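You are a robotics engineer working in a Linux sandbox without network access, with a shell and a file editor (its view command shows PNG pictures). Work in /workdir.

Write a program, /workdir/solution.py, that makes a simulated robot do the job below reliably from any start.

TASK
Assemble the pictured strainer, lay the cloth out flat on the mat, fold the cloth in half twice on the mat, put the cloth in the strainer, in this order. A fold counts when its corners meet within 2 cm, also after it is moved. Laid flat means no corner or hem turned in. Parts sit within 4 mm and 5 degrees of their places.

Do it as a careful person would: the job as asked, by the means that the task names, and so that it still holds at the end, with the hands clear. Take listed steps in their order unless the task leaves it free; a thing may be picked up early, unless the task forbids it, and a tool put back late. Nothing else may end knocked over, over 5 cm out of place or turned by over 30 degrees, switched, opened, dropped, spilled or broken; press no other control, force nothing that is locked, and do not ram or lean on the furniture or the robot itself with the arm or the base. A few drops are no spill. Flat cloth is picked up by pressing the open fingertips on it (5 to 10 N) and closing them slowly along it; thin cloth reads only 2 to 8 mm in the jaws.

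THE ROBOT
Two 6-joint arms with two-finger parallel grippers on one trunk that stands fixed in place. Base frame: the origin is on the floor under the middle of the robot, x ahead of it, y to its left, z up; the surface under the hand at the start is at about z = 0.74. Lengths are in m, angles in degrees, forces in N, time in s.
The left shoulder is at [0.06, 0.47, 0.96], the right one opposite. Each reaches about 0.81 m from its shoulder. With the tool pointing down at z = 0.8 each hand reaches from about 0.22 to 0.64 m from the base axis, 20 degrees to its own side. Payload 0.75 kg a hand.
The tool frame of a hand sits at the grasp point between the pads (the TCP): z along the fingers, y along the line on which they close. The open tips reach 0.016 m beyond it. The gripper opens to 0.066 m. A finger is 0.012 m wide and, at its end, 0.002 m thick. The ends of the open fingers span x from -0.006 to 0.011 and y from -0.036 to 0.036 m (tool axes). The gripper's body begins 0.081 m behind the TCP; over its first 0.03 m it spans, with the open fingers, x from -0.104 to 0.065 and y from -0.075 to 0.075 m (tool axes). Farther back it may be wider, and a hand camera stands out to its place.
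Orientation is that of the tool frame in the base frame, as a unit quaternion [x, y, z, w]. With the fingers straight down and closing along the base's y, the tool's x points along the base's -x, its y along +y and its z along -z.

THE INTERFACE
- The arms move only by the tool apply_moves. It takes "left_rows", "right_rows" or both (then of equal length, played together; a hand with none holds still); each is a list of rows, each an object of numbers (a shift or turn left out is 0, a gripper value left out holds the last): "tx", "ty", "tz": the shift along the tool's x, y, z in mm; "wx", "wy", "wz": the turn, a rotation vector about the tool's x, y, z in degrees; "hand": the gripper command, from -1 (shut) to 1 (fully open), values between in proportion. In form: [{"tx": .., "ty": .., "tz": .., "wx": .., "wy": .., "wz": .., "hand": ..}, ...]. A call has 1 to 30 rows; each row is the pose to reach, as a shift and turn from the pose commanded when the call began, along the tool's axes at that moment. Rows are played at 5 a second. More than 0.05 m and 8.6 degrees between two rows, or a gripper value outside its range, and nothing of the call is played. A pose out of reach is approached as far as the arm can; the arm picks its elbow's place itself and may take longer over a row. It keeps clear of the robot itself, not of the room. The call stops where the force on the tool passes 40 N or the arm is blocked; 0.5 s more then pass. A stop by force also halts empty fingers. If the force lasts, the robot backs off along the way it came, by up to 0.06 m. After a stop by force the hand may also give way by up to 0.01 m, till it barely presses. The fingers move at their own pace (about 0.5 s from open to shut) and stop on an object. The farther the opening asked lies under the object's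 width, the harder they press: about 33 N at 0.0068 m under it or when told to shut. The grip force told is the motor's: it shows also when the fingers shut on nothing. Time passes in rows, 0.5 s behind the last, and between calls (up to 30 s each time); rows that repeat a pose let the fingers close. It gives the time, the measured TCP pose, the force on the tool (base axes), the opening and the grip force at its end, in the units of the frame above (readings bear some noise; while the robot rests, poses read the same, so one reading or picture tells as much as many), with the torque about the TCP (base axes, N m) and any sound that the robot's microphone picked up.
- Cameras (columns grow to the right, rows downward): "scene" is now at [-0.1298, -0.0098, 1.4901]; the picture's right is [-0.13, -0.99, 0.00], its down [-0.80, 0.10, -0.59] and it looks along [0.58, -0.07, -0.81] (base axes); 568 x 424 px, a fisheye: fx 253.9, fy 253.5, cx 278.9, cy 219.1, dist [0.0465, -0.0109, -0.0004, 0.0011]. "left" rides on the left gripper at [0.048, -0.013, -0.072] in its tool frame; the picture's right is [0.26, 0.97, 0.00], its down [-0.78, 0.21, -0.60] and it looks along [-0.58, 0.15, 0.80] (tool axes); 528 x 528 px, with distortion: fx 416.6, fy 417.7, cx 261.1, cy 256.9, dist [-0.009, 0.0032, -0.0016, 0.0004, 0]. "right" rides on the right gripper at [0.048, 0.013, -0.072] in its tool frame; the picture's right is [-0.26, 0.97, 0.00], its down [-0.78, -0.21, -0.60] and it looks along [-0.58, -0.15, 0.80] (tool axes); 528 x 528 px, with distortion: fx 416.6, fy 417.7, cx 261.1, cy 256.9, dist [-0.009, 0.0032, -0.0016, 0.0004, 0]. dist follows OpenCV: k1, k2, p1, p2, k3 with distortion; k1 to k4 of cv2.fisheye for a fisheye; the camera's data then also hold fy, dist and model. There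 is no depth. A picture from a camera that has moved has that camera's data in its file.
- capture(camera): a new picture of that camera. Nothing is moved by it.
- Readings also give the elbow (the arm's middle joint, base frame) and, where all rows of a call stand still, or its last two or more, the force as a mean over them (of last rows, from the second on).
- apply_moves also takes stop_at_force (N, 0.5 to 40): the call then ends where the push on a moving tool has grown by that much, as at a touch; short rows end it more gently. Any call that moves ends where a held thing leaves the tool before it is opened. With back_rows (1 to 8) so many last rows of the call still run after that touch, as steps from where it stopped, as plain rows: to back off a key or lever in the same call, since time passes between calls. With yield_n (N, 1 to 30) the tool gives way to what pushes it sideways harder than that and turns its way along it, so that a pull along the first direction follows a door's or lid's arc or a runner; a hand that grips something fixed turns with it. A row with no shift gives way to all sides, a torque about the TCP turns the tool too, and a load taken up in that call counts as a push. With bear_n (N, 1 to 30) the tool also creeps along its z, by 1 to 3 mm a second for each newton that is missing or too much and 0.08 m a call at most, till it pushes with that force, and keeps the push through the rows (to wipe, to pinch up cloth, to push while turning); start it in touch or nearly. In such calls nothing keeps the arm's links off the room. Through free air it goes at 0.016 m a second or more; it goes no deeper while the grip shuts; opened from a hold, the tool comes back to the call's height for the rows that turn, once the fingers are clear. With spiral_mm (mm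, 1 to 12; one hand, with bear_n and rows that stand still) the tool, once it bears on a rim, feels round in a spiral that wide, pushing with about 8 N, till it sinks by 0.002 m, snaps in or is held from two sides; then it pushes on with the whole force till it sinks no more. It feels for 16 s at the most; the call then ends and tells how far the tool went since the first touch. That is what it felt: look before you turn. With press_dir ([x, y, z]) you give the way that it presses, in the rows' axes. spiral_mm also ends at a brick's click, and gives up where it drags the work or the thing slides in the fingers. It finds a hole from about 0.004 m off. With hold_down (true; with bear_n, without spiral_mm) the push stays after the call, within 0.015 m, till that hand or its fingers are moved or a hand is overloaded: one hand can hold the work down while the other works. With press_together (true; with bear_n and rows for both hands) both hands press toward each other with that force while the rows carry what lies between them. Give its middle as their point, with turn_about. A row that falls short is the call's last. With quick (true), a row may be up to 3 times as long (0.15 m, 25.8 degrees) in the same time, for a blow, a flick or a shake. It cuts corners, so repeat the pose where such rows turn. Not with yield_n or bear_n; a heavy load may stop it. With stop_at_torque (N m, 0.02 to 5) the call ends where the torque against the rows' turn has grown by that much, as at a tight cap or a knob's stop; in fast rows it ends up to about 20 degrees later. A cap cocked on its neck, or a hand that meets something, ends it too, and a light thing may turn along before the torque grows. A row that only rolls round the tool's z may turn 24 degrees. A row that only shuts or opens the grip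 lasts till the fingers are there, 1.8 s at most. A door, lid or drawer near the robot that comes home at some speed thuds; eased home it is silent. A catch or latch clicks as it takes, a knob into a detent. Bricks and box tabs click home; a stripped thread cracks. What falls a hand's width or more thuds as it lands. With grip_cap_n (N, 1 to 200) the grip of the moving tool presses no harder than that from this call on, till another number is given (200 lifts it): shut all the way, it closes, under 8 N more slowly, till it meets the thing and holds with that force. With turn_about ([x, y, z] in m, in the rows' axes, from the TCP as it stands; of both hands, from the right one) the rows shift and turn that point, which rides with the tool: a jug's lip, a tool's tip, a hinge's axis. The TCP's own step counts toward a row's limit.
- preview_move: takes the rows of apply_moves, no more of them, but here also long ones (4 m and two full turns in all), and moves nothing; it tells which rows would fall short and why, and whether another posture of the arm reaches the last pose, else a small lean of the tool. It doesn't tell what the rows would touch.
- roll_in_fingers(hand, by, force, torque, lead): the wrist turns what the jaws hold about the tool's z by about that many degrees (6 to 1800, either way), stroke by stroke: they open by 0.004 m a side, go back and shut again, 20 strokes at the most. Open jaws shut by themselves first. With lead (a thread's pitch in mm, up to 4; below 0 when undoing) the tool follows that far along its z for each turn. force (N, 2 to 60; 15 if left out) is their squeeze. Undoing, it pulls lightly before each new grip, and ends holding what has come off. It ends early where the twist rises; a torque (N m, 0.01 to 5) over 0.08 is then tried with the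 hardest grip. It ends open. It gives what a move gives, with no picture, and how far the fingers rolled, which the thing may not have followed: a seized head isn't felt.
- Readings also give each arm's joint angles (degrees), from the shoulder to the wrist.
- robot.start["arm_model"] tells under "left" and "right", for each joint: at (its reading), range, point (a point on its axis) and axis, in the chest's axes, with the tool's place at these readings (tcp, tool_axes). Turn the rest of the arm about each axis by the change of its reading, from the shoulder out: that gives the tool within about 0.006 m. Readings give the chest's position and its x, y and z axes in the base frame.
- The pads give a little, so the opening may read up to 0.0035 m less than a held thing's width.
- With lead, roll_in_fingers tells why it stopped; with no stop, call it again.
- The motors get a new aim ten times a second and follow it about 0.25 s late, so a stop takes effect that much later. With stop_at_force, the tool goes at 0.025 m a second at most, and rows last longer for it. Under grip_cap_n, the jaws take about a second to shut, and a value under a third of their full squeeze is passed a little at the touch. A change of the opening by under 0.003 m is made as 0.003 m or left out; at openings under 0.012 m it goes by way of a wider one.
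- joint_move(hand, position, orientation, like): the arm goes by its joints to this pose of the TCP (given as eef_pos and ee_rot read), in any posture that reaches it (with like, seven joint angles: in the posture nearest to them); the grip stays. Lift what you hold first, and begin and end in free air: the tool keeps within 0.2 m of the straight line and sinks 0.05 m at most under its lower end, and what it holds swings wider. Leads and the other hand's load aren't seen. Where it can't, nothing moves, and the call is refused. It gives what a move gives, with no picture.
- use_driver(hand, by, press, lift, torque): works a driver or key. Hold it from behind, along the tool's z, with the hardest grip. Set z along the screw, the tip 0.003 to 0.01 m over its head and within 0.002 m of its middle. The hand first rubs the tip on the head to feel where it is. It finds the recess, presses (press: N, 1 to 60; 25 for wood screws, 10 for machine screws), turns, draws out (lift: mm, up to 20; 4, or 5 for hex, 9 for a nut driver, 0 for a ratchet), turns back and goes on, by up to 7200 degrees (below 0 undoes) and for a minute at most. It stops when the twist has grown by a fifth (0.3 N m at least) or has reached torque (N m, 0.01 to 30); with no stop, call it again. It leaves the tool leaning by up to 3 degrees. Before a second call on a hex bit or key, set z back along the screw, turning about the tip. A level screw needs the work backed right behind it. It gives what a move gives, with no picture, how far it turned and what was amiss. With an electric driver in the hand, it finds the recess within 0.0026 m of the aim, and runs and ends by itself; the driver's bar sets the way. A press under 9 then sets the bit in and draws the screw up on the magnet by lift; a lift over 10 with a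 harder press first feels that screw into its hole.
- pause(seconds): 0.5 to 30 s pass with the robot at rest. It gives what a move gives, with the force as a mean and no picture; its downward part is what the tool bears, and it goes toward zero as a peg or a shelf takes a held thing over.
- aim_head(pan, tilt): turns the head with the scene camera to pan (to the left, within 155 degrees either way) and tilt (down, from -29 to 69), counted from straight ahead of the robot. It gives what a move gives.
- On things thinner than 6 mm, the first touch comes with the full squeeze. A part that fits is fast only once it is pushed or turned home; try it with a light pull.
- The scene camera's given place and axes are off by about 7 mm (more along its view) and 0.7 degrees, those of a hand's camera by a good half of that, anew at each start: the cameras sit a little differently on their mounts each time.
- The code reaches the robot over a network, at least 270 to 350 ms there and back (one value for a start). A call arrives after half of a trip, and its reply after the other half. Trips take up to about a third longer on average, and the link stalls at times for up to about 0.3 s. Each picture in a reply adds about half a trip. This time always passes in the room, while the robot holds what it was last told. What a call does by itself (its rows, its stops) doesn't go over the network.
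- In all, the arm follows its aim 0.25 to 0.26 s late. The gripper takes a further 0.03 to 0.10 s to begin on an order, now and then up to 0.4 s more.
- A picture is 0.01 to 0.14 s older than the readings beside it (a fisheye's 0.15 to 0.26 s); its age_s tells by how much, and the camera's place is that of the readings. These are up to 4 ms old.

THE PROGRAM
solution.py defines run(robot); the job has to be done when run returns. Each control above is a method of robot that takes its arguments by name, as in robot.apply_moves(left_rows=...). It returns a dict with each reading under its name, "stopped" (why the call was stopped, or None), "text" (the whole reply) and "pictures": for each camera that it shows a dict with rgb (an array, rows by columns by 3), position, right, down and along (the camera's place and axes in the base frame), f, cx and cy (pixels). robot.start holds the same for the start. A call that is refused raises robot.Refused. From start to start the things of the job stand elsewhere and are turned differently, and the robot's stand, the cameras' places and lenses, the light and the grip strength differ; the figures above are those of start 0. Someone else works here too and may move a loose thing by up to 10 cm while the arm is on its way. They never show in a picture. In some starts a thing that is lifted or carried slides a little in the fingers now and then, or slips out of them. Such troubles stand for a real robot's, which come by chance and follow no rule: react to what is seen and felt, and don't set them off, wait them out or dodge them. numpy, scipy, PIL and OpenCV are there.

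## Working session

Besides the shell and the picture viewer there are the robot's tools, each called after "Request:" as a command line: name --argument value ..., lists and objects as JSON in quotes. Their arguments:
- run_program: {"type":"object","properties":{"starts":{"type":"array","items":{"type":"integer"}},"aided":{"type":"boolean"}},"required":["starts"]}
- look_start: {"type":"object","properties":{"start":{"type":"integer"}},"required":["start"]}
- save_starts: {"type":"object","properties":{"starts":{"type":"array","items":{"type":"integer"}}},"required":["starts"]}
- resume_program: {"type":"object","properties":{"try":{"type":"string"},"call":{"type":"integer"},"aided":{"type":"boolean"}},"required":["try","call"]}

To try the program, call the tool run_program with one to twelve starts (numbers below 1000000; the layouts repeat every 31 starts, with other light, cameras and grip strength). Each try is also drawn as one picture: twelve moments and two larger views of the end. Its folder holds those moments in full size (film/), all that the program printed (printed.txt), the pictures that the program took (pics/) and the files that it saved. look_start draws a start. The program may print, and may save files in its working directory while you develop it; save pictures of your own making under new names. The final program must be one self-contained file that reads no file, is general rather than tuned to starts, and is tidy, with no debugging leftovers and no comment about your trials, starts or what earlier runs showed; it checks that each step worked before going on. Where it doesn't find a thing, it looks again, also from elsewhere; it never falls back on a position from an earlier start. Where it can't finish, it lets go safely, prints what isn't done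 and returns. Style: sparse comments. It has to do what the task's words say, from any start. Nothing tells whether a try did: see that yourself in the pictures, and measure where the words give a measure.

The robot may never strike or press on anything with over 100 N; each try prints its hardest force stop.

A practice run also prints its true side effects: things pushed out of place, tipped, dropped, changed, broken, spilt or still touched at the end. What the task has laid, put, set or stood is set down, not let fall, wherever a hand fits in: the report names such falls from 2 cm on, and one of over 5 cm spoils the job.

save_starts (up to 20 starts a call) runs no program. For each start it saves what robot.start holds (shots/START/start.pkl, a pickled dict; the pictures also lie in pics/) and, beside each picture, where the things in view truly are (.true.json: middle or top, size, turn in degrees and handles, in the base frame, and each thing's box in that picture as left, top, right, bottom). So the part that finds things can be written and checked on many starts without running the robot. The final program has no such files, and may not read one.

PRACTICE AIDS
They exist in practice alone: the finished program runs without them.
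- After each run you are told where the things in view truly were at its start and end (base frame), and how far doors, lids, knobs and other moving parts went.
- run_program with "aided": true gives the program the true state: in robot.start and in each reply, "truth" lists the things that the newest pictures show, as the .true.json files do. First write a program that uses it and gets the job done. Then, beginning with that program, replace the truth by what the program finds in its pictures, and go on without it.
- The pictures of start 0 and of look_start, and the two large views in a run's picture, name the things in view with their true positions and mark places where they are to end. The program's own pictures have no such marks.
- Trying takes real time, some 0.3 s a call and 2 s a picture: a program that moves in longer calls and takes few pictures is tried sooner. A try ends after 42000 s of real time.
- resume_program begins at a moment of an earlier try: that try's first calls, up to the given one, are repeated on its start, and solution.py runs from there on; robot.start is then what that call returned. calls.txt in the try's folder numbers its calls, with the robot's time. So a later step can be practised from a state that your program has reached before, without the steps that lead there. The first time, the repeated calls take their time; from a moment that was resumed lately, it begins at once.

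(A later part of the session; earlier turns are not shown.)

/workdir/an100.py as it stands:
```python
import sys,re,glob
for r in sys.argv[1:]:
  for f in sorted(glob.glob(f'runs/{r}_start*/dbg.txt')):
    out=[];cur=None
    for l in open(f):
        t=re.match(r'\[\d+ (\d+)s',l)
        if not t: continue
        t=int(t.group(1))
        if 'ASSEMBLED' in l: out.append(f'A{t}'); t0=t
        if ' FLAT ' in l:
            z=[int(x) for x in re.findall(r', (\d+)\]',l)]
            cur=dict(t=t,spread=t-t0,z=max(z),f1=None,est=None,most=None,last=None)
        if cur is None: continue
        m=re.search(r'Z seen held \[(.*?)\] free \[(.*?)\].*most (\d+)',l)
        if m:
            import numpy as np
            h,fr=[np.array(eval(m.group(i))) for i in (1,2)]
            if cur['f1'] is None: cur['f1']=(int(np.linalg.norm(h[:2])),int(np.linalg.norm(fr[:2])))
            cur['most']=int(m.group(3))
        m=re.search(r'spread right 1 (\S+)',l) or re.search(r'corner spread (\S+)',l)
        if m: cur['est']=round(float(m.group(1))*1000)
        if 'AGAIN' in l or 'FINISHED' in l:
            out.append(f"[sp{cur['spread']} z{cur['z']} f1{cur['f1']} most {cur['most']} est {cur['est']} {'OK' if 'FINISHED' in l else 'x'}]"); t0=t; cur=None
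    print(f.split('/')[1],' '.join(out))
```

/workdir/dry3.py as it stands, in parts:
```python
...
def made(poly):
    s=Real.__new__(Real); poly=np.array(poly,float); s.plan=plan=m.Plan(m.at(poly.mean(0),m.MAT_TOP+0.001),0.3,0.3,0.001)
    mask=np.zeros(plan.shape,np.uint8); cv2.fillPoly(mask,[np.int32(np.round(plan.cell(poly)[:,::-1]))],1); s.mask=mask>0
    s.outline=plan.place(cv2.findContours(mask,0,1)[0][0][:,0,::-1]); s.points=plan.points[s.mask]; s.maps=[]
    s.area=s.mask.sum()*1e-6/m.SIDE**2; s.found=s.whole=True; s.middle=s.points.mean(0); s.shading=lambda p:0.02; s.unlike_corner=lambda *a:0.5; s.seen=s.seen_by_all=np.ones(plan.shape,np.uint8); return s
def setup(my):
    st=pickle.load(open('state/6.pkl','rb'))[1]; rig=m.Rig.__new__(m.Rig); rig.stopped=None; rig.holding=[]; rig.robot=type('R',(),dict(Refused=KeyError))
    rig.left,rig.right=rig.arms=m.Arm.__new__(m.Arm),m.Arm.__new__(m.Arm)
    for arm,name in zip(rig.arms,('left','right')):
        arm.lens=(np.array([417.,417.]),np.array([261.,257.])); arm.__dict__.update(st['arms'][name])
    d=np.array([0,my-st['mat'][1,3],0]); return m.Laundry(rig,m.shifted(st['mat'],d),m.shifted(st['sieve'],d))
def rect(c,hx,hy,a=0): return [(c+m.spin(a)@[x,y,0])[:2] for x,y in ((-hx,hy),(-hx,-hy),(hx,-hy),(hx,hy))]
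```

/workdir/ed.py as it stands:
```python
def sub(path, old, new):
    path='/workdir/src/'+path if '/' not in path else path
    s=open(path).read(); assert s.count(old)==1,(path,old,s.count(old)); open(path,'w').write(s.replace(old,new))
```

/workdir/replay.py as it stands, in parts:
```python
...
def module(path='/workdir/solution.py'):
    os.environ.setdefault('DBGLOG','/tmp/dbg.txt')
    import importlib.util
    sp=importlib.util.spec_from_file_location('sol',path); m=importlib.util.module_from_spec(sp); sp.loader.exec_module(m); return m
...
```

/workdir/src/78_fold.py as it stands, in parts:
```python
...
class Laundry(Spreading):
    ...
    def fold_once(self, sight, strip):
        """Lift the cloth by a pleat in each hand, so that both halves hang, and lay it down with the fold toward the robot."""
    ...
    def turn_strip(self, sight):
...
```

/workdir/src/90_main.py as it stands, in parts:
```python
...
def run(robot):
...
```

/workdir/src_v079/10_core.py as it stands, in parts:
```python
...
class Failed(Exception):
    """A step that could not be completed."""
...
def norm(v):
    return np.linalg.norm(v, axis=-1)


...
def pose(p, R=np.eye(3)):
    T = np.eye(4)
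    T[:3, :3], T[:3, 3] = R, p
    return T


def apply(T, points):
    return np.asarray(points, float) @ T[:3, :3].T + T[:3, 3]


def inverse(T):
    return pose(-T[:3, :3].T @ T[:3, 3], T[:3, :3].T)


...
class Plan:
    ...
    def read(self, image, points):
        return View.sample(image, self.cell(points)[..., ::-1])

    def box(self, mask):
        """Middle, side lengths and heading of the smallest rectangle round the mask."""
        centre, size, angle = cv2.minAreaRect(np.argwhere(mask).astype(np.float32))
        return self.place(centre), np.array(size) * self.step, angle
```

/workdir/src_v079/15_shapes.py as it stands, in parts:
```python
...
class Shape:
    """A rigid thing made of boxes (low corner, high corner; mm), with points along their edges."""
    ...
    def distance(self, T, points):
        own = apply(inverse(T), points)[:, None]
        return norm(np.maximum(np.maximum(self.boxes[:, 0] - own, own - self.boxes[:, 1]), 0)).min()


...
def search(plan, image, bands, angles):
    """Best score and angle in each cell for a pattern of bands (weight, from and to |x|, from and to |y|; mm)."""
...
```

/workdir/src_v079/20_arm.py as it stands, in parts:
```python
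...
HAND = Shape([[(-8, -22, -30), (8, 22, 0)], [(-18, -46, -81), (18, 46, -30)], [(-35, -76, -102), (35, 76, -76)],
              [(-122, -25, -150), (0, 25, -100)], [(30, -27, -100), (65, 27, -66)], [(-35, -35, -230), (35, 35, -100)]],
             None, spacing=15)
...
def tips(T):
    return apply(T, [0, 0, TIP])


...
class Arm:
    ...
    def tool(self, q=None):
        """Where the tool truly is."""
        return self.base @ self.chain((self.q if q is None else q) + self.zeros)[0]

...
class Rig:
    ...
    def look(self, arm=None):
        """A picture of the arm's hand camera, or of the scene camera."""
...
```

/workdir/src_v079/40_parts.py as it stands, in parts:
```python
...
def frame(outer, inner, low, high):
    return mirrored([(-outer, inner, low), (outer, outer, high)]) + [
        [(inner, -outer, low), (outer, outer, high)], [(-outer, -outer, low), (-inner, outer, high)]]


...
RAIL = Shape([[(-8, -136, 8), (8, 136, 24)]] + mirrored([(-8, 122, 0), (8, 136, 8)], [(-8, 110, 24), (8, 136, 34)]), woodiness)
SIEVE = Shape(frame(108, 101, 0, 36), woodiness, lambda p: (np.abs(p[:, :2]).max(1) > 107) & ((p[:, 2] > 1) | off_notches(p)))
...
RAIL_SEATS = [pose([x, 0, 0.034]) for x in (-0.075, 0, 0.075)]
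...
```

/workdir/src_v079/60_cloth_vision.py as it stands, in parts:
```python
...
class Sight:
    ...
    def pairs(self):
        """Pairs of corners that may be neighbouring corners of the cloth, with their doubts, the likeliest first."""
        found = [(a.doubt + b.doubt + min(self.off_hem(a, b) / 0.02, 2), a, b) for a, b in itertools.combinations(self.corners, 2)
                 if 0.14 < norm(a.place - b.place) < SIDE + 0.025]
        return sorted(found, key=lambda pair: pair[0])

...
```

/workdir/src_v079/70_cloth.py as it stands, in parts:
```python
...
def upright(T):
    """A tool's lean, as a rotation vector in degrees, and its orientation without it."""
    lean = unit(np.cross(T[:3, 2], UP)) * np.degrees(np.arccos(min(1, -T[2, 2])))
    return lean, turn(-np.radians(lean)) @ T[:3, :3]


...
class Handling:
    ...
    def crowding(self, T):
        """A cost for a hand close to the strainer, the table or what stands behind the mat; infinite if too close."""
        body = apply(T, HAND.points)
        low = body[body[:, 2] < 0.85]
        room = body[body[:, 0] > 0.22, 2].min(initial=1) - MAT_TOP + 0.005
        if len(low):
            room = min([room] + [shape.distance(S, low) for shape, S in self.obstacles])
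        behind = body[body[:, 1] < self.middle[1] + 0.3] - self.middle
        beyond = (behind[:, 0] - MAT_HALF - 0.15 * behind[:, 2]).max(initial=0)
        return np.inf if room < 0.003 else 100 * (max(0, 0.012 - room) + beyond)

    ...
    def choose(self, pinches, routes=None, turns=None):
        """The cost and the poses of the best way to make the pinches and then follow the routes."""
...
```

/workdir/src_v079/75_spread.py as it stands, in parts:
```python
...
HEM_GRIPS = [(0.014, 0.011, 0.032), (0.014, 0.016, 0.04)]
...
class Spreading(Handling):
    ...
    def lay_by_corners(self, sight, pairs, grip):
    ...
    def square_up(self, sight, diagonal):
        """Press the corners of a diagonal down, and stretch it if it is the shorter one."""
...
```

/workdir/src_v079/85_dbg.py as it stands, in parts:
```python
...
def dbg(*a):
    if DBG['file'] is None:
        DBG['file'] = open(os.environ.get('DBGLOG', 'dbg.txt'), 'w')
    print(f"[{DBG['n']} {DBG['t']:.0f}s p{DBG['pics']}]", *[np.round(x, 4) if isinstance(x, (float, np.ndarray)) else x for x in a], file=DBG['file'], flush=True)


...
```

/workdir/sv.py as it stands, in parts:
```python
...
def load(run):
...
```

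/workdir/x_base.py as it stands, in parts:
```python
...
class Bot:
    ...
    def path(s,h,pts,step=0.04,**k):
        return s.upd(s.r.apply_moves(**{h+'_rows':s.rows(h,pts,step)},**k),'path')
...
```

```bash
cd /workdir && sed -n 80,130p src/85_dbg.py; grep -n "^HAND\b\|^HAND =" -A8 src/*.py | head -30; grep -n "def arm_gap" -B2 -A22 src/20_arm.py; grep -n "^SIEVE\|^RAIL\|^DISH" -A2 src/*.py | head -50
```

```text
                raise
            if name == 'capture':
                gc.collect(); LIBC.malloc_trim(0)
            DBG['n'] += 1; DBG["pics"] += len(r.get("pictures", {})); s.keep(r)
            DBG['calls'].append((name, k, {a: (b if a != 'pictures' else {c: {x: y for x, y in p.items() if x != 'rgb'} for c, p in b.items()}) for a, b in r.items()}))
            if 'sound' in r['text'] or 'heard' in r['text']:
                dbg('SOUND', [l for l in r['text'].split('\n') if 'sound' in l or 'heard' in l])
            return r
        return call


def recorded(fn):
    def run(robot):
        t0 = time.process_time()
        if not robot.start['time_s']:
            P.update(VARIANTS.get(which(robot), {})); dbg('VARIANT', P)
        try:
            fn(Recorder(robot))
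        except Overtime:
            dbg('OVERTIME')
        except BaseException:
            dbg(traceback.format_exc())
            raise
        finally:
            dbg('cpu', time.process_time() - t0)
            if not os.environ.get('DBGLOG'):
                pickle.dump((robot.start, DBG['calls'], DBG['notes']), open('log.pkl', 'wb'))
    return run



def last_force(arm):
    return [c for c in DBG['calls'] if not isinstance(c[2], str)][-1][2].get(arm.name + '_ft_force')


def dbg_sight(s):
    note('sight', views=[v.index for v in s.views], centre=s.plan.points[s.plan.shape[0] // 2, s.plan.shape[1] // 2], cloth=DBG['truth'].get('cloth'))
    if DBG['draw']:
        ims = []
        for v in s.views:
            rgb, seen = s.plan.map(v, v.raw)
            im = np.ascontiguousarray(np.uint8(np.clip(rgb * seen[..., None], 0, 255))[..., ::-1])
            c = np.round(s.plan.cell(s.outline)).astype(int)
            im[c[:, 0], c[:, 1]] = (255, 0, 0)
            ims.append(im[::-1, ::-1])
        cv2.imwrite(f"{DBG['draw']}/sight_{DBG['pics']:03d}.png", np.hstack(ims))
    del s.views


SIGS = {0: (.275, .09, 1.066), 1: (.363, .208, 1.044), 2: (.418, .251, .985), 3: (.281, .069, 1.068), 4: (.328, .13, .984), 5: (.343, .087, 1.006), 6: (.333, .12, 1.039), 7: (.328, .132, 1.026), 8: (.275, .091, 1.062), 9: (.324, .144, 1.061), 10: (.336, .111, 1.033), 11: (.355, .221, 1.027), 12: (.374, .239, .985), 13: (.322, .146, 1.0), 14: (.321, .15, 1.04), 15: (.261, .126, 1.073)}

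src/20_arm.py:16:HAND = Shape([[(-8, -22, -30), (8, 22, 0)], [(-18, -46, -81), (18, 46, -30)], [(-35, -76, -102), (35, 76, -76)],
src/20_arm.py-17-              [(-122, -25, -150), (0, 25, -100)], [(30, -27, -100), (65, 27, -66)], [(-35, -35, -230), (35, 35, -100)]],
src/20_arm.py-18-             None, spacing=15)
src/20_arm.py-19-HAND_CORNERS = np.array([corner for box in HAND.boxes for corner in itertools.product(*box.T)])
src/20_arm.py-20-
src/20_arm.py-21-
src/20_arm.py-22-def tips(T):
src/20_arm.py-23-    return apply(T, [0, 0, TIP])
src/20_arm.py-24-
28-
29-
30:def arm_gap(joints):
31-    """The least distance between the two arms' hands and forearms at these joint angles."""
32-    hands = [arm.tool(q) for arm, q in joints.items()]
33-    forearms = [np.linspace(*arm.chain(q)[1][[2, 4]], 20) for arm, q in joints.items()]
34-    return min(hand_gap(*hands), *(HAND.distance(T, line) - FOREARM_RADIUS for T, line in zip(hands, forearms[::-1])))
35-
36-
37-class Arm:
38-    """Kinematics, calibration and command state of one arm. Joint angles are as the motors read them."""
39-
40-    def __init__(self, name, start):
41-        model = start['arm_model'][name]
42-        chest = np.array(start['chest position'])
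43-        self.name = name
44-        self.side = 1 if name == 'left' else -1
45-        self.home = np.radians(model['at'])[JOINTS]
46-        self.limits = np.radians(model['range'])[JOINTS]
47-        self.points = np.array(model['point'])[JOINTS] + chest
48-        self.axes = unit(np.array(model['axis'])[JOINTS])
49-        self.tcp = pose(np.array(model['tcp']) + chest, orthonormal(np.array(model['tool_axes']).T))
50-        self.shoulder = self.points[1]
51-        camera = View(start['pictures'][name], 1)
52-        self.given_mount, self.lens = inverse(self.tcp) @ camera.given, (camera.f, camera.c)
src/40_parts.py:28:DISH = Shape(frame(120, 113, 0, 50), blueness)
src/40_parts.py:29:DISH_RIM = Shape([[(-120, -120, 47.5), (120, 120, 48)], [(-118, -118, 48), (118, 118, 50)]], lit_blue, off_notches)
src/40_parts.py:30:RAIL = Shape([[(-8, -136, 8), (8, 136, 24)]] + mirrored([(-8, 122, 0), (8, 136, 8)], [(-8, 110, 24), (8, 136, 34)]), woodiness)
src/40_parts.py:31:SIEVE = Shape(frame(108, 101, 0, 36), woodiness, lambda p: (np.abs(p[:, :2]).max(1) > 107) & ((p[:, 2] > 1) | off_notches(p)))
src/40_parts.py:32:SIEVE_RIM = Shape(frame(108, 101, 35.5, 36), lit_wood, lambda p: (p[:, 2] > 35.9) & (np.abs(p[:, :2]).max(1) < 102))
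src/40_parts.py:33:RAIL_SEATS = [pose([x, 0, 0.034]) for x in (-0.075, 0, 0.075)]
src/40_parts.py:34:SIEVE_SEAT = pose([0, 0, 0.051])
src/40_parts.py-35-MESH_HEIGHT = 0.011
src/40_parts.py-36-BAR = np.array([0, 0, 0.016])
```

```bash
cd /workdir && cat > an120.py <<'EOF'
import sys,pickle,glob,re,numpy as np,replay
m=replay.module()
def scan(d,verbose):
    st,calls,notes=pickle.load(open(d+'/log.pkl','rb'))
    L=open(d+'/dbg.txt').read().splitlines()
    a=[int(l[1:].split()[0]) for l in L if 'ASSEMBLED' in l]
    if not a: return
    dish=[t for t in st['truth'] if 'dish' in t['name']][0]['centre']
    S=m.pose([0.398,dish[1],0.791]); D=S@m.inverse(m.SIEVE_SEAT)
    steps=[(int(l[1:].split()[0]),l.split('STEP ')[1]) for l in L if 'STEP ' in l]
    out=[]
    for tag,n,k in notes:
        if tag=='play' and n>a[0] and k['arm']=='right':
            body=m.apply(k['T'],m.HAND.points)
            w=k['width']/2+0.004
            fing=m.apply(k['T'],np.array([[x,y*w,z] for x in(-.006,.011) for y in(1,-1) for z in (0.016,0,-0.02)]+[[x,y*(w+0.008),z] for x in(-.012,.012) for y in(1,-1) for z in (-0.03,-0.05)]))
            g=[m.SIEVE.distance(S,body),m.SIEVE.distance(S,fing),min(m.RAIL.distance(D@s,np.r_[body,fing]) for s in m.RAIL_SEATS)]
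            if min(g)<0.008: out.append((n,[s for i,s in steps if i<=n][-1],np.round(np.array(g)*1000,1),np.round(m.tips(k['T'])*1000),round(k['width']*1000)))
    print(d,len(out))
    if verbose:
        for o in out: print('  ',*o)
for d in sys.argv[1:]: scan('runs/'+d,True)
EOF
python3 an120.py 079_start18; awk '/AGAIN/{f=1} f' runs/079_start18/dbg.txt | grep -E "STEP|SOUND|STOPPED" | head -30 | cut -c1-150
```

```text
runs/079_start18 24
   227 open_out [ 7.5 54.9  9.1] [553. -43. 757.] 2
   228 open_out [ 7.6 43.1  6.4] [556. -43. 755.] 40
   617 open_out [ 6.5 55.3 15.1] [532. -45. 757.] 2
   618 open_out [ 6.9 49.9 10.6] [535. -44. 752.] 40
   672 lay_by_corners [ 7.3 53.4 16.9] [552. -42. 754.] 2
   692 lay_by_corners [ 7.7 51.4 15.9] [552. -45. 753.] 2
   703 square_up [ 7.6 49.6 10.1] [317. -53. 746.] 0
   706 square_up [ 6.5 48.3  9.4] [316. -54. 746.] 0
   707 square_up [ 5.8 48.4  9.4] [316. -54. 746.] 0
   708 square_up [ 5.7 48.   9.2] [316. -54. 746.] 0
   720 draw_on_mat [ 5.4 56.3 13.6] [526. -37. 768.] 0
   721 draw_on_mat [ 3.7 52.5  9.1] [525. -42. 763.] 0
   722 draw_on_mat [ 2.5 51.   7.3] [524. -43. 760.] 0
   723 draw_on_mat [ 3.3 51.9  3.8] [523. -42. 755.] 0
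   724 draw_on_mat [ 4.3 68.  15.1] [532. -34. 748.] 0
   725 draw_on_mat [ 6.4 73.9 17.5] [537. -28. 749.] 0
   740 square_up [ 6.9 49.5  9.7] [319. -53. 746.] 0
   741 square_up [ 6.6 49.9 10.1] [319. -52. 746.] 0
   742 square_up [ 6.7 49.6 10.2] [318. -53. 746.] 0
   770 square_up [ 5.8 53.1 14.1] [314. -47. 747.] 0
   771 square_up [ 7.3 54.2 15.9] [312. -46. 748.] 0
   772 square_up [ 7.2 56.1 17.7] [313. -43. 746.] 0
   773 square_up [ 7.  55.8 17.4] [313. -44. 746.] 0
   774 square_up [ 6.8 55.3 17.1] [312. -45. 746.] 0
[520 985s p88] STEP open_out
[541 1040s p90] STEP open_out
[562 1093s p95] STEP open_out
[659 1283s p101] STEP lay_by_corners
[678 1350s p103] STEP lay_by_corners
[698 1397s p105] STEP square_up
[709 1422s p105] STEP square_up
[717 1434s p109] STEP draw_on_mat
[733 1468s p111] STEP square_up
[743 1490s p111] STEP square_up
[750 1501s p115] STEP draw_on_mat
[765 1526s p117] STEP square_up
[775 1549s p117] STEP square_up
[782 1560s p121] STEP find_strainer
[784 1565s p122] STEP fold_once
[800 1599s p124] STEP turn_strip
[819 1638s p126] STEP corners_meet
[822 1645s p127] STEP corners_meet
[826 1651s p128] STEP tauten
[846 1682s p132] STEP corners_meet
[850 1690s p133] STEP corners_meet
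[854 1696s p134] STEP fold_again
```

```bash
cd /workdir && cat > an121.py <<'EOF'
import sys,pickle,glob,re,numpy as np,replay,os
m=replay.module()
FINE=m.Shape([[tuple(b[0]*1000),tuple(b[1]*1000)] for b in m.HAND.boxes],None,spacing=4)
def scan(d):
    if not os.path.exists(d+'/log.pkl'): return
    st,calls,notes=pickle.load(open(d+'/log.pkl','rb'))
    L=open(d+'/dbg.txt').read().splitlines()
    a=[int(l[1:].split()[0]) for l in L if 'ASSEMBLED' in l]
    if not a or 'truth' not in st: return
    dish=[t for t in st['truth'] if 'dish' in t['name']][0]['centre']
    S=m.pose([0.398,dish[1],0.791]); D=S@m.inverse(m.SIEVE_SEAT)
    steps=[(int(l[1:].split()[0]),l.split('STEP ')[1]) for l in L if 'STEP ' in l]
    out=[]
    for tag,n,k in notes:
        if tag=='play' and n>a[0] and k['arm']=='right' and m.tips(k['T'])[2]<0.86 and m.tips(k['T'])[1]>dish[1]+0.12:
            body=m.apply(k['T'],FINE.points); body=body[body[:,2]<0.85]
            if not len(body): continue
            g=m.SIEVE.distance(S,body); gr=min(m.RAIL.distance(D@s,body) for s in m.RAIL_SEATS)
            G=m.apply(k['G'],m.HAND.points)
            if min(g,gr)<0.007: out.append((round(min(g,gr)*1000,1),round(g*1000,1),round(gr*1000,1),'plan',round(m.SIEVE.distance(S,G)*1000,1),n,([s for i,s in steps if i<=n] or ['?'])[-1],np.round((m.tips(k['T'])-S[:3,3])*1000)))
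    last=[re.search(r"'centre': (\[[^\]]*\]).*'tilt': (\d+)",l).groups() for l in L if ' sieve 0' in l and 'centre' in l][-1]
    if out: print(d[5:],round(dish[1]+.325,2),len(out),*min(out,key=lambda o:o[0]),last)
for r in sys.argv[1:]:
    for d in sorted(glob.glob(f'runs/{r}_start*')): scan(d)
EOF
python3 an121.py 070 071 072 073 074 075 076 077 078 079; sed -n '/^class Shape/,/def outline/p' src/15_shapes.py
```

```text
class Shape:
    """A rigid thing made of boxes (low corner, high corner; mm), with points along their edges."""

    def __init__(self, boxes, feature, keep=None, spacing=6):
        self.boxes = np.array(boxes, float) / 1000
        self.feature = feature
        points, tangents = [], []
        for box in self.boxes:
            for axis, ends in itertools.product(range(3), itertools.product((0, 1), repeat=2)):
                length = box[1, axis] - box[0, axis]
                count = int(length * 1000 / (spacing if length > 0.04 else 3))
                edge = np.tile(box[np.insert(ends, axis, 0), range(3)], (count, 1))
                edge[:, axis] += (np.arange(count) + 0.5) * length / max(count, 1)
                points.append(edge)
                tangents.append(np.tile(np.eye(3)[axis], (count, 1)))
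        points, tangents = np.concatenate(points), np.concatenate(tangents)
        kept = np.ones(len(points), bool) if keep is None else keep(points * 1000)
        self.points, self.tangents = points[kept], tangents[kept]

    def depth(self, T, eye, targets):
        """How far along the rays from the eye to the targets the thing is met (1 is at the target)."""
        origin = apply(inverse(T), eye)
        rays = apply(inverse(T), targets) - origin
        t = (self.boxes - origin)[None] / np.where(np.abs(rays) < 1e-9, 1e-9, rays)[:, None, None]
        enter, leave = t.min(2).max(2), t.max(2).min(2)
        return np.where((enter < leave) & (leave > 0), enter, np.inf).min(1)

    def outline(self, view, T, others=()):Traceback (most recent call last):
  File "/workdir/an121.py", line 24, in <module>
    for d in sorted(glob.glob(f'runs/{r}_start*')): scan(d)
                                                    ~~~~^^^
  File "/workdir/an121.py", line 10, in scan
    dish=[t for t in st['truth'] if 'dish' in t['name']][0]['centre']
         ~~~~~~~~~~~~~~~~~~~~~~~~~~~~~~~~~~~~~~~~~~~~~~~^^^
IndexError: list index out of range
```

```bash
cd /workdir && sed -i "s/if not a or 'truth' not in st: return/if not a or not [t for t in st.get('truth') or [] if 'dish' in t['name']]: return/" an121.py && python3 an121.py 070 071 072 073 074 075 076 077 078 079; grep -n "def distance" -A6 src/15_shapes.py
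```

```text
070_start222 -0.05 1 6.8 30.0 6.8 plan 25.2 411 open_out [103. 186. -28.] ('[0.399, -0.373, 0.809]', '0')
070_start231 0.05 6 4.9 4.9 18.4 plan 3.5 472 open_out [133. 179. -43.] ('[0.397, -0.274, 0.809]', '0')
073_start262 0.05 28 0.5 0.5 29.1 plan 2.6 349 square_up [163. 167. -44.] ('[0.399, -0.276, 0.809]', '0')
074_start263 0.0 4 5.6 10.1 5.6 plan 9.7 306 square_up [-58. 188. -45.] ('[0.397, -0.324, 0.809]', '0')
077_start279 -0.05 2 6.4 18.3 6.4 plan 19.1 269 lay_by_corners [ 57. 155. -27.] ('[0.398, -0.376, 0.809]', '0')
077_start280 0.1 18 0.0 0.0 10.6 plan 3.9 516 open_out [146. 182. -34.] ('[0.386, 0.051, 0.762]', '0')
077_start284 -0.05 1 6.4 6.4 18.3 plan 5.1 378 open_out [132. 177. -44.] ('[0.398, -0.375, 0.809]', '0')
078_start290 0.05 2 5.7 5.7 27.4 plan 5.1 259 open_out [129. 180. -40.] ('[0.398, -0.274, 0.809]', '0')
078_start291 0.05 13 4.3 4.3 26.2 plan 5.2 612 lay_by_corners [168. 187. -46.] ('[0.398, -0.276, 0.809]', '0')
078_start293 0.05 2 4.7 4.7 15.8 plan 5.1 283 square_up [138. 193. -34.] ('[0.397, -0.273, 0.809]', '0')
078_start311 0.1 15 0.0 12.3 0.0 plan 12.4 307 open_out [164. 191. -34.] ('[0.387, 0.048, 0.762]', '0')
078_start314 0.05 11 5.5 5.5 31.7 plan 5.1 314 square_up [169. 178. -39.] ('[0.398, -0.274, 0.809]', '0')
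079_start16 0.05 21 0.0 13.1 0.0 plan 14.0 597 square_up [-71. 169. -43.] ('[0.398, -0.276, 0.809]', '0')
079_start18 0.1 19 0.0 0.0 7.3 plan 4.5 722 draw_on_mat [126. 182. -31.] ('[0.4, -0.223, 0.812]', '2')
079_start342 0.1 28 0.0 17.2 0.0 plan 15.0 615 open_out [163. 196. -33.] ('[0.4, -0.224, 0.809]', '0')
079_start343 0.05 4 5.4 5.4 15.3 plan 6.9 265 open_out [122. 181. -45.] ('[0.398, -0.275, 0.809]', '0')
75:    def distance(self, T, points):
76-        own = apply(inverse(T), points)[:, None]
77-        return norm(np.maximum(np.maximum(self.boxes[:, 0] - own, own - self.boxes[:, 1]), 0)).min()
78-
79-
80-def fit(shapes, views, T, spread, reaches=(0.012, 0.006, 0.003, 0.002), others=()):
81-    """The pose near T that matches the views, and the share of the outline that agrees with it both ways."""
```

```bash
cd /workdir && cat > an122.py <<'EOF'
import sys,pickle,glob,re,numpy as np,replay,os
m=replay.module()
for d,c in (('079_start16',597),('079_start342',615),('078_start311',307),('079_start18',722),('077_start280',516),('073_start262',349)):
    st,calls,notes=pickle.load(open('runs/'+d+'/log.pkl','rb'))
    dish=[t for t in st['truth'] if 'dish' in t['name']][0]['centre']
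    S=m.pose([0.398,dish[1],0.791]); D=S@m.inverse(m.SIEVE_SEAT)
    pts={'sieve':m.apply(S,m.Shape(m.frame(108,101,0,36),None,spacing=3).points),'rail':np.vstack([m.apply(D@s,m.RAIL.points) for s in m.RAIL_SEATS])}
    for tag,n,k in notes:
        if tag=='play' and abs(n-c)<=2 and k['arm']=='right':
            o=[]
            for name,p in pts.items():
                own=m.apply(m.inverse(k['T']),p)[:,None]
                s=np.maximum(m.HAND.boxes[:,0]-own,own-m.HAND.boxes[:,1]).max(2)
                i,j=np.unravel_index(s.argmin(),s.shape)
                o+=[name,round(s.min()*1000,1),'box',j,np.round(own[i,0]*1000)]
            print(d,n,*o,'lag',np.round((m.tips(k['T'])-m.tips(k['G']))*1000),np.round(calls[n-1][2]['right_ft_force']))
EOF
python3 an122.py
```

```text
079_start16 595 sieve 25.0 box 2 [ -21. -100.  -51.] rail 9.8 box 1 [-28. -55. -20.] lag [-1.  0.  3.] [ 0. -1.  0.]
079_start16 596 sieve 21.4 box 2 [-55. -67. -55.] rail 9.0 box 1 [-27. -55. -24.] lag [-0. -1. -1.] [-3. -3.  1.]
079_start16 597 sieve 11.5 box 1 [-28. -58. -27.] rail -3.1 box 1 [-15. -32. -36.] lag [ 2. -0. -1.] [2. 3. 0.]
079_start16 599 sieve 9.7 box 2 [-43. -85. -66.] rail -2.3 box 1 [-16. -32. -45.] lag [2. 2. 2.] [2. 0. 3.]
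079_start342 614 sieve 7.8 box 2 [ 43.  81. -92.] rail 5.9 box 2 [ 16.  82. -71.] lag [0. 2. 3.] [-5. -5.  1.]
079_start342 615 sieve 13.0 box 4 [ 78.  40. -76.] rail -0.2 box 2 [ 35.  69. -78.] lag [ 4.  3. 13.] [0. 0. 6.]
079_start342 616 sieve 52.2 box 0 [60. 74. 37.] rail 52.7 box 0 [29. 75. 53.] lag [-1. -0. -9.] [-3. -3. -1.]
079_start342 617 sieve 183.9 box 0 [ 191. -107.  184.] rail 203.0 box 0 [ 68. -56. 203.] lag [ 1.  0. -1.] [3. 5. 1.]
078_start311 306 sieve 7.6 box 2 [ 42.  84. -94.] rail 5.4 box 2 [ 20.  81. -71.] lag [-0. -1.  3.] [-6. -5.  2.]
078_start311 307 sieve 9.8 box 4 [ 75.  36. -70.] rail 0.1 box 2 [ 35.  70. -76.] lag [ 5.  0. 12.] [0. 1. 5.]
078_start311 308 sieve 52.9 box 0 [61. 75. 38.] rail 54.0 box 0 [31. 76. 54.] lag [ 0. -2. -5.] [-0. -1. -2.]
078_start311 309 sieve 185.5 box 0 [ -44. -206.  186.] rail 201.8 box 0 [ -70. -192.  202.] lag [-1.  4.  0.] [4. 6. 1.]
079_start18 720 sieve 4.6 box 2 [ 40. -68. -72.] rail 11.7 box 4 [ 47. -37. -54.] lag [1. 4. 3.] [1. 0. 1.]
079_start18 721 sieve 0.7 box 2 [ 36. -65. -75.] rail 8.3 box 4 [ 43. -34. -58.] lag [ 1. -0. -2.] [ 2.  3. -2.]
079_start18 722 sieve -1.4 box 2 [ 34. -56. -77.] rail 6.6 box 4 [ 40. -33. -59.] lag [-1. -2. -5.] [ 3.  3. -1.]
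079_start18 723 sieve -4.6 box 2 [ 30. -64. -81.] rail 3.5 box 4 [ 37. -31. -63.] lag [-1. -1.  6.] [-7. -6. 14.]
079_start18 724 sieve 2.3 box 2 [ 37. -76. -74.] rail 14.0 box 4 [ 58. -41. -55.] lag [-0.  0.  0.] [-4. -5.  7.]
077_start280 516 sieve -4.9 box 4 [ 60. -12. -73.] rail 8.8 box 4 [ 72.  13. -57.] lag [-4.  2.  5.] [-5. -4.  3.]
077_start280 517 sieve -5.7 box 4 [ 59. -12. -74.] rail 8.2 box 4 [ 71.  14. -58.] lag [-4.  1.  4.] [-2. -2. -0.]
077_start280 518 sieve 65.6 box 0 [ 74. -11.  43.] rail 63.3 box 0 [71. 27. 62.] lag [-1.  0. -3.] [ 0. -1. -1.]
073_start262 347 sieve 3.2 box 4 [ 68.  28. -66.] rail 24.9 box 4 [ 80.  52. -41.] lag [0. 0. 4.] [-7. -3.  2.]
073_start262 348 sieve 4.3 box 4 [ 69.  30. -69.] rail 23.6 box 4 [ 88.  51. -44.] lag [3. 2. 3.] [2. 1. 1.]
073_start262 349 sieve 0.6 box 4 [ 65.  28. -68.] rail 21.4 box 4 [ 83.  48. -46.] lag [-2. -2. -3.] [-4. -2.  4.]
073_start262 350 sieve 1.1 box 4 [ 66.  28. -72.] rail 21.9 box 4 [ 84.  49. -47.] lag [-1. -1.  3.] [-7. -5.  6.]
073_start262 351 sieve 1.8 box 4 [ 66.  29. -73.] rail 21.9 box 2 [ 56.  70. -54.] lag [ 0. -0.  3.] [ 2.  3. 11.]
```

```bash
cd /workdir && cat dd.sh; (time sh dd.sh near far onmat one two taut stow pat close > /tmp/base.txt 2>&1); grep -c True /tmp/base.txt; grep -v True /tmp/base.txt | cut -c1-150 | head -20; grep -n "HAND_CORNERS" src/*.py; grep -n "def note_strainer" -A8 src/70_cloth.py
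```

```text
python3 build.py src/90_main.py && (timeout 570 python3 dry8.py -0.05 0 "$@" > /tmp/d1.txt 2>&1 & DBGLOG=/tmp/dbg2.txt timeout 570 python3 dry8.py 0.05 0.1 "$@" > /tmp/d2.txt 2>&1; wait; cat /tmp/d1.txt /tmp/d2.txt | cut -c1-170)
97
-0.05 onmat_1 FAILED the hands do not reach across the cloth rows 11 cpu 2.1 {'jump': 0.13, 'gap': 0.02}
-0.05 two_back False rows 127 cpu 1.1 {'jump': 0.197, 'gap': 0.01}
0.0 onmat_1 FAILED the hands do not reach across the cloth rows 12 cpu 6.9 {'jump': 0.152, 'gap': 0.02}
0.0 two_back False rows 98 cpu 0.8 {'jump': 0.22, 'gap': 0.015}
0.05 two_back False rows 98 cpu 0.7 {'jump': 0.204, 'gap': 0.036}
0.1 far FAILED no two corners of the cloth are in reach rows 14 cpu 1.1 {'jump': 0.1, 'gap': 0.019}
0.1 two_back False rows 100 cpu 1.0 {'jump': 0.225, 'gap': 0.039}
src/20_arm.py:19:HAND_CORNERS = np.array([corner for box in HAND.boxes for corner in itertools.product(*box.T)])
src/20_arm.py:118:        hand = np.abs(apply(self.chain(q)[0], HAND_CORNERS))
58:    def note_strainer(self, sieve):
59-        dish = sieve @ inverse(SIEVE_SEAT)
60-        self.sieve = sieve
61-        self.obstacles = [(DISH, dish), (SIEVE, sieve)] + [(RAIL, dish @ seat) for seat in RAIL_SEATS]
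62-
63-    def ground(self, p):
64-        if square_distance(self.sieve, p) < 0.101:
65-            return self.sieve[2, 3] + MESH_HEIGHT
66-        return MAT_TOP if square_distance(self.mat, p) < MAT_HALF else TABLE
real	1m57.295s
user	3m37.936s
sys	0m1.729s
```

```bash
cd /workdir && python3 - <<'EOF'
from ed import sub
sub('15_shapes.py','''        self.feature = feature
        points, tangents''','''        self.feature = feature
        self.corners = np.array([corner for box in self.boxes for corner in itertools.product(*box.T)])
        points, tangents''')
sub('20_arm.py','''HAND_CORNERS = np.array([corner for box in HAND.boxes for corner in itertools.product(*box.T)])
''','')
sub('20_arm.py','HAND_CORNERS','HAND.corners')
sub('70_cloth.py','''for seat in RAIL_SEATS]

    def ground''','''for seat in RAIL_SEATS]
        self.spikes = np.vstack([apply(S, shape.corners) for shape, S in self.obstacles])

    def ground''')
sub('70_cloth.py','room = min([room] + [shape.distance(S, low) for shape, S in self.obstacles])','room = min(room, HAND.distance(T, self.spikes) - 0.002, *(shape.distance(S, low) for shape, S in self.obstacles))')
EOF
grep -n "\.obstacles" src/*.py dry*.py | head; (time sh dd.sh near far onmat one two taut stow pat close > /tmp/new.txt 2>&1); grep -c True /tmp/new.txt; grep -v True /tmp/new.txt | cut -c1-150 | head -20; grep -n "^def \|^    def \|^for \|^    for \|name" dry8.py | head -50
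```

```text
src/70_cloth.py:61:        self.obstacles = [(DISH, dish), (SIEVE, sieve)] + [(RAIL, dish @ seat) for seat in RAIL_SEATS]
src/70_cloth.py:62:        self.spikes = np.vstack([apply(S, shape.corners) for shape, S in self.obstacles])
src/70_cloth.py:75:            room = min(room, HAND.distance(T, self.spikes) - 0.002, *(shape.distance(S, low) for shape, S in self.obstacles))
97
-0.05 onmat_1 FAILED the hands do not reach across the cloth rows 11 cpu 2.3 {'jump': 0.13, 'gap': 0.02}
-0.05 two_back False rows 127 cpu 1.2 {'jump': 0.197, 'gap': 0.01}
0.0 onmat_1 FAILED the hands do not reach across the cloth rows 12 cpu 7.2 {'jump': 0.152, 'gap': 0.02}
0.0 two_back False rows 98 cpu 0.9 {'jump': 0.22, 'gap': 0.015}
0.05 two_back False rows 98 cpu 0.8 {'jump': 0.204, 'gap': 0.036}
0.1 far FAILED no two corners of the cloth are in reach rows 14 cpu 1.2 {'jump': 0.1, 'gap': 0.019}
0.1 two_back False rows 100 cpu 1.0 {'jump': 0.225, 'gap': 0.039}
3:mys=[float(a) for a in sys.argv[1:] if a[-1].isdigit() and a[0] in '-0'] or (-0.05,0,0.05,0.1); names=[a for a in sys.argv[1:] if a[0].isalpha()]
6:for my in mys:
8:    def corner(k):
16:    def hem(poly,k=0):
18:    def sq(k):
27:    def st(d,a):
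29:    def two(d=(0,0,0),a=0,least=.002):
51:    for name,f in steps.items():
52:        if names and name not in names and name.split('_')[0] not in names: continue
53:        m.Sight=lambda *a,**k:None; TAUT[0]=0.33; rows[0]=0; worst.clear(); t=time.time(); m.dbg('=====',my,name)
57:        print(my,name,r if isinstance(r,(bool,str)) else '-','rows',rows[0],'cpu %.1f'%(time.time()-t),{k:round(float(v),3) for k,v in worst.items()},flush=True)
real	2m3.762s
user	3m48.519s
sys	0m2.247s
```

```bash
cd /workdir && sed -n 1,57p dry8.py | cut -c1-260
```

```text
from dry3 import *
import os
mys=[float(a) for a in sys.argv[1:] if a[-1].isdigit() and a[0] in '-0'] or (-0.05,0,0.05,0.1); names=[a for a in sys.argv[1:] if a[0].isalpha()]
m.edge_offset=lambda v,p,w,l:float(os.environ.get('HEM' if l<.01 else 'AIM',0))
m.corner_spread=lambda v,q:0.005
for my in mys:
    w=setup(my); p=w.place; nxt=[None]; m.Sight=lambda *a,**k:nxt[0]
    def corner(k):
        def f():
            way=np.array([0,1.,0]); sd=np.cross(m.UP,way); tip=np.array([0.42,min(my,-.01)+k,0])
            kite=made([q[:2] for q in(tip,tip+(way+sd)*.08,tip+way*.3,tip+(way-sd)*.08)])
            tri=made([(p[0]+.05,p[1]+.17),(p[0]-.15,p[1]+0.0),(p[0]+.05,p[1]-.17)]); flat=made(rect(p,.135,.135,2)); seq=iter([kite,kite,tri,flat,flat])
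            m.Sight=lambda *a,**k:next(seq)
            w.look(np.array([0.6,my+0.33,0.74])); return w.open_out(made([(0.68,my+0.38),(0.58,my+0.39),(0.55,my+0.3),(0.57,my+0.25),(0.6,my+0.23),(0.66,my+0.27)]).corners,False)
        return f
    def hem(poly,k=0):
        s=made(poly); w.look(s.middle); return w.lay_by_corners(s,[q for q in s.pairs() if not k or (q[1].place+q[2].place)[0]*k>2*k*s.middle[0]+.1][:3],m.HEM_GRIPS[0])
    def sq(k):
        def f():
            q=np.array(rect(p,.135,.135,2)); q[2:,1]+=0.02*(1-2*k); w.look(p); return w.square_up(made(q),k)
        return f
    strip=p-m.AWAY*.03
    s0=made(rect(strip,.069,.137,1)); shift,swing=w.strip_errors(s0.quad()); c=strip+shift
    H=w.strip_heading
    s1=lambda d=(0,0,0),a=0:made(rect(c+d,.137,.069,H+a))
    pk=lambda c,a:made(rect(c,.069,.069,a)); c2=c+m.toward(H)*.06+m.toward(H+90)*.006; c3=w.packet_place
    def st(d,a):
        w.look(c3,.12); s=pk(c3+d,a); return w.lift_into_sieve(s,.003)
    def two(d=(0,0,0),a=0,least=.002):
        w.look(c,.17); after=s1(np.array(d)+m.toward(H+90)*(.03-d[1]+.002*a)*.5,a-(.03-d[1]+.002*a)*260); m.Sight=lambda *a,**k:after; return w.fold_again(s1(d,a),least)
    steps=dict(corner=corner(0),tri=lambda:hem([(0.30,my+0.2),(0.30,my-0.12),(0.385,my-0.173),(0.53,my+0.057)]),far=lambda:hem(rect(p,.135,.135),1),near=lambda:hem(rect(p,.135,.135),-1),
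        sq0=sq(0),sq1=sq(1),
        **{f'onmat_{i}':(lambda d=d:(w.look(p),w.draw_on_mat(made(rect(p+d,.136,.136,4))))[1]) for i,d in enumerate([(-.04,0,0),(0,.04,0),(0,-.04,0),(.04,0,0)])},
        one=lambda:(w.look(p),w.fold_once(made(rect(p,.136,.136,2)),strip))[1],
        turn=lambda:(w.look(strip,.17),w.turn_strip(s0))[1],
        turn_2=lambda:(w.look(strip,.17),w.turn_strip(made(rect(strip+[.012,.01,0],.069,.137,-4))))[1],
        turn_3=lambda:(w.look(strip,.17),w.turn_strip(made(rect(strip-[.012,.01,0],.069,.137,5))))[1],
        turn_b=lambda:(w.look(c,.17),w.turn_strip(s1((.012,0,0),6)))[1],
        two=two,
        two_l=lambda:two((.01,.016,0),4.5),two_r=lambda:two((-.01,-.016,0),-4.5),two_f=lambda:two((.015,-.005,0),-4.5),two_n=lambda:two((-.015,0.005,0),4.5),
        **{f'taut_{k}':(lambda k=k:(w.look(c,.17),w.tauten(s1().quad(),k))[1]) for k in (0,3)},
        two_back=lambda:two(least=.004),
        pat=lambda:(w.look(c2,.12),w.pat(pk(c2,H-8),2) and w.pat(pk(c2,H-8),3))[1],
        pat_t=lambda:(w.look(w.sieve[:3,3],.12),w.pat(pk(w.sieve[:3,3]-.015,5),1))[1],
        **{f'close_{i}':(lambda d=d,a=a:(w.look(c,.17),[w.corners_meet(w.rig.left,s1(d,a).quad(),k,H+y,.016) for k,y in((3,-105),(0,-75))],two(d,a))[2]) for i,(d,a) in enumerate([((0,0,0),0),((.015,-.005,0),-4.5),((-.015,0.005,0),4.5)])},
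        pat_v=lambda:all([w.rig.look_at(w.rig.right,w.sieve[:3,3]+[-.055,-.055,.016],y,0,.16,-.2) for y in (15,70)]),
        slide=lambda:(w.look(c2,.12),w.slide(c2,c3-c2,100-H))[1],slide_b=lambda:(w.look(c3,.12),w.slide(c3+[0,.03,0],np.array([0,-.03,0]),8))[1],
        stow=lambda:st([0,0,0],0),stow_l=lambda:st([0,.012,0],7),stow_r=lambda:st([0,-.012,0],-7),stow_f=lambda:st([.012,0,0],7),stow_n=lambda:st([-.012,0,0],-7),
        **{f'outof_{i}':(lambda d=d:(w.look(w.sieve[:3,3],.12),w.open_out(sorted(pk(w.sieve[:3,3]+d,-5).corners,key=lambda c:c.place[0]+c.place[1]),True))[1]) for i,d in enumerate([(0,0,0),(-.012,0,0),(-.02,-.015,0)])},
        look=lambda:w.look(w.sieve[:3,3],.12) and True)
    for name,f in steps.items():
        if names and name not in names and name.split('_')[0] not in names: continue
        m.Sight=lambda *a,**k:None; TAUT[0]=0.33; rows[0]=0; worst.clear(); t=time.time(); m.dbg('=====',my,name)
        try: r=f()
        except m.Failed as e: r='FAILED '+str(e); m.dbg(traceback.format_exc()); w.rig.holding=[]
        if w.rig.holding: w.put_down()
        print(my,name,r if isinstance(r,(bool,str)) else '-','rows',rows[0],'cpu %.1f'%(time.time()-t),{k:round(float(v),3) for k,v in worst.items()},flush=True)
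```

```bash
cd /workdir && (time sh dd.sh corner tri sq0 sq1 turn slide outof look > /tmp/new2.txt 2>&1); grep -c True /tmp/new2.txt; grep -v True /tmp/new2.txt | cut -c1-150 | head -20; cat > dry20.py <<'EOF'
from dry3 import *
my=float(sys.argv[1]); old=len(sys.argv)>2
w=setup(my); p=w.place
if old: w.spikes=w.spikes*0+5
def ok(strokes,run_up=m.STROKE): return w.choose({a:s._replace(slide=s.slide+run_up) for a,s in strokes.items()})[0]<np.inf
res=[]
def smooth(strokes,h,run_up=m.STROKE):
    res.append(('B' if len(strokes)==2 else 's') if ok(strokes) else '-')
    if res[-1]=='-': raise m.Failed('x')
    return True
w.smooth=smooth
for dy in (0.03,0.02,0.01,0,-0.01):
    row=[]
    for dx in (-0.015,0,0.015,0.03):
        res.clear(); q=np.array(rect(p+[dx,dy,0],.137,.137,0))
        for k in (0,1):
            try: w.square_up(made(q),k)
            except m.Failed: pass
            res.append('/')
        row.append(''.join(res).ljust(9))
    print(my,dy,*row,flush=True)
EOF
(python3 dry20.py 0.1 > /tmp/a1.txt & python3 dry20.py 0.1 old > /tmp/a2.txt; wait; cat /tmp/a1.txt; echo; cat /tmp/a2.txt)
```

```text
47
-0.05 look - rows 20 cpu 0.2 {'jump': 0.117, 'gap': 0.324}
0.0 look - rows 18 cpu 0.2 {'jump': 0.128, 'gap': 0.325}
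0.05 corner False rows 214 cpu 1.7 {'jump': 0.317, 'gap': 0.095}
0.05 look - rows 15 cpu 0.2 {'jump': 0.112, 'gap': 0.317}
0.1 corner False rows 217 cpu 1.8 {'jump': 0.284, 'gap': 0.095}
0.1 outof_0 False rows 126 cpu 0.8 {'jump': 0.208, 'gap': 0.168}
0.1 outof_1 False rows 128 cpu 0.8 {'jump': 0.208, 'gap': 0.168}
0.1 outof_2 False rows 129 cpu 0.7 {'jump': 0.171, 'gap': 0.177}
0.1 look - rows 9 cpu 0.2 {'jump': 0.123, 'gap': 0.196}
0.1 0.03 -sB/B/    B/B/      B/B/      B/B/     
0.1 0.02 -sB/B/    -sB/B/    --/B/     --/B/    
0.1 0.01 -sB/B/    --/B/     --/B/     --/B/    
0.1 0 -sB/B/    --/B/     --/B/     --/B/    
0.1 -0.01 --/B/     --/B/     --/B/     --/B/    

0.1 0.03 B/B/      B/B/      B/B/      B/B/     
0.1 0.02 B/B/      -sB/B/    --/B/     --/B/    
0.1 0.01 -sB/B/    --/B/     --/B/     --/B/    
0.1 0 -sB/B/    --/B/     --/B/     --/B/    
0.1 -0.01 --/B/     --/B/     --/B/     --/B/    
real	1m37.400s
user	3m6.849s
sys	0m1.591s
```

```bash
cd /workdir && sed -i "s/    w=setup(my); p=w.place; nxt/    w=setup(my); w.place=w.place+[float(os.environ.get('DX',0)),float(os.environ.get('DY',0)),0]; w.spikes=w.spikes+5*bool(os.environ.get('OLD')); p=w.place; nxt/" dry8.py && r() { env $1 DBGLOG=/tmp/dbg$3.txt python3 dry8.py $2 corner tri near far one outof_0 sq0 sq1 2>&1 | awk '{printf "%s:%s ", $2, $3} END{print ""}' | sed "s/^/$1 $2 /"; }; (r OLD=1 0.1 1; r DY=0.01 0.1 1; r DY=0.03 0.1 1; r DY=0.01 0.05 1) > /tmp/a1.txt & (r OLD=1 0.05 2; r DY=0.02 0.1 2; r DY=0 0.1 2; r DY=0.02 0.05 2) > /tmp/a2.txt; wait; cat /tmp/a1.txt /tmp/a2.txt; nproc
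```

```text
OLD=1 0.1 corner:False tri:True far:FAILED near:True sq0:True sq1:True one:True outof_0:False 
DY=0.01 0.1 corner:False tri:True far:FAILED near:True sq0:True sq1:True one:True outof_0:False 
DY=0.03 0.1 corner:True tri:True far:True near:True sq0:True sq1:True one:True outof_0:False 
DY=0.01 0.05 corner:False tri:True far:True near:True sq0:True sq1:True one:True outof_0:True 
OLD=1 0.05 corner:False tri:True far:True near:True sq0:True sq1:True one:True outof_0:True 
DY=0.02 0.1 corner:True tri:True far:FAILED near:True sq0:True sq1:True one:True outof_0:False 
DY=0 0.1 corner:False tri:True far:FAILED near:True sq0:True sq1:True one:True outof_0:False 
DY=0.02 0.05 corner:True tri:True far:True near:True sq0:True sq1:True one:True outof_0:True 
2
```

```bash
cd /workdir && cat > an123.py <<'EOF'
import sys,pickle,glob,subprocess,os
rows=[]
for r in sys.argv[1:]:
    out={l.split()[0]:l for l in subprocess.run(['python3','an100.py',r],capture_output=True,text=True).stdout.splitlines()}
    for d in sorted(glob.glob(f'runs/{r}_start*')):
        st=pickle.load(open(d+'/log.pkl','rb'))[0]
        mat=[t for t in st['truth'] if t['name']=='mat']
        if not mat: continue
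        T=open(d+'/dbg.txt').read()
        rows.append((round(mat[0]['centre'][1],2),T.count('reach the cloth\'s corners'),T.count('reach across'),T.count('in reach'),out.get(d[5:],'')[:150]))
for r in sorted(rows): print(*r)
EOF
python3 an123.py 076 077 078 079 | sed 's/_start/_/'
```

```text
Traceback (most recent call last):
  File "/workdir/an123.py", line 10, in <module>
    rows.append((round(mat[0]['centre'][1],2),T.count('reach the cloth\'s corners'),T.count('reach across'),T.count('in reach'),out.get(d[5:],'')[:150]))
                       ~~~~~~^^^^^^^^^^
KeyError: 'centre'
```

```bash
cd /workdir && cat > dry21.py <<'EOF'
from dry3 import *
my=float(sys.argv[1])
for dy in (0,0.01,0.02,0.03):
    w=setup(my); w.place=w.place+[0,dy,0]; w.aloft=w.aloft+[0,dy,0]; p=w.place; m.Sight=lambda *a,**k:None
    log=[]
    lean=lambda T:int(np.linalg.norm(m.upright(T)[0]))
    op=w.pinch; orl=w.release
    def pinch(pinches,poses,**k): log.append('P%s'%[lean(T) for T in poses.values()]); return op(pinches,poses,**k)
    def release(*a,**k): log.append('R%s'%[lean(x.tool(x.goal)) for x in w.rig.holding]); return orl(*a,**k)
    w.pinch,w.release=pinch,release
    def hem(poly,k=0):
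        s=made(poly); w.look(s.middle); return w.lay_by_corners(s,[q for q in s.pairs() if not k or (q[1].place+q[2].place)[0]*k>2*k*s.middle[0]+.1][:3],m.HEM_GRIPS[0])
    for name,f in dict(near=lambda:hem(rect(p,.135,.135),-1),one=lambda:(w.look(p),w.fold_once(made(rect(p,.136,.136,2)),p-m.AWAY*.03))[1],turn=lambda:(w.look(p,.17),w.turn_strip(made(rect(p-m.AWAY*.03,.069,.137,1))))[1]).items():
        log.append(name)
        try: log.append(f())
        except m.Failed: log.append('FAILED'); w.rig.holding=[]
    print(my,dy,*log,flush=True)
EOF
(python3 dry21.py 0.1 > /tmp/a1.txt & DBGLOG=/tmp/dbg2.txt python3 dry21.py 0.05 > /tmp/a2.txt; wait; cat /tmp/a1.txt /tmp/a2.txt)
```

```text
0.1 0 near P[0, 0] R[0, 19] True one P[0, 0] R[23, 28] True turn True
0.1 0.01 near P[0, 0] R[0, 19] True one P[0, 0] R[20, 28] True turn True
0.1 0.02 near P[0, 0] R[0, 23] True one P[0, 4] R[20, 27] True turn True
0.1 0.03 near P[0, 0] R[0, 23] True one P[0, 7] R[20, 27] True turn True
0.05 0 near P[0, 0] R[0, 7] True one P[0, 0] R[28, 28] True turn True
0.05 0.01 near P[0, 0] R[0, 11] True one P[0, 0] R[28, 28] True turn True
0.05 0.02 near P[0, 0] R[0, 11] True one P[0, 0] R[24, 28] True turn True
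0.05 0.03 near P[0, 0] R[0, 15] True one P[0, 0] R[24, 28] True turn True
```

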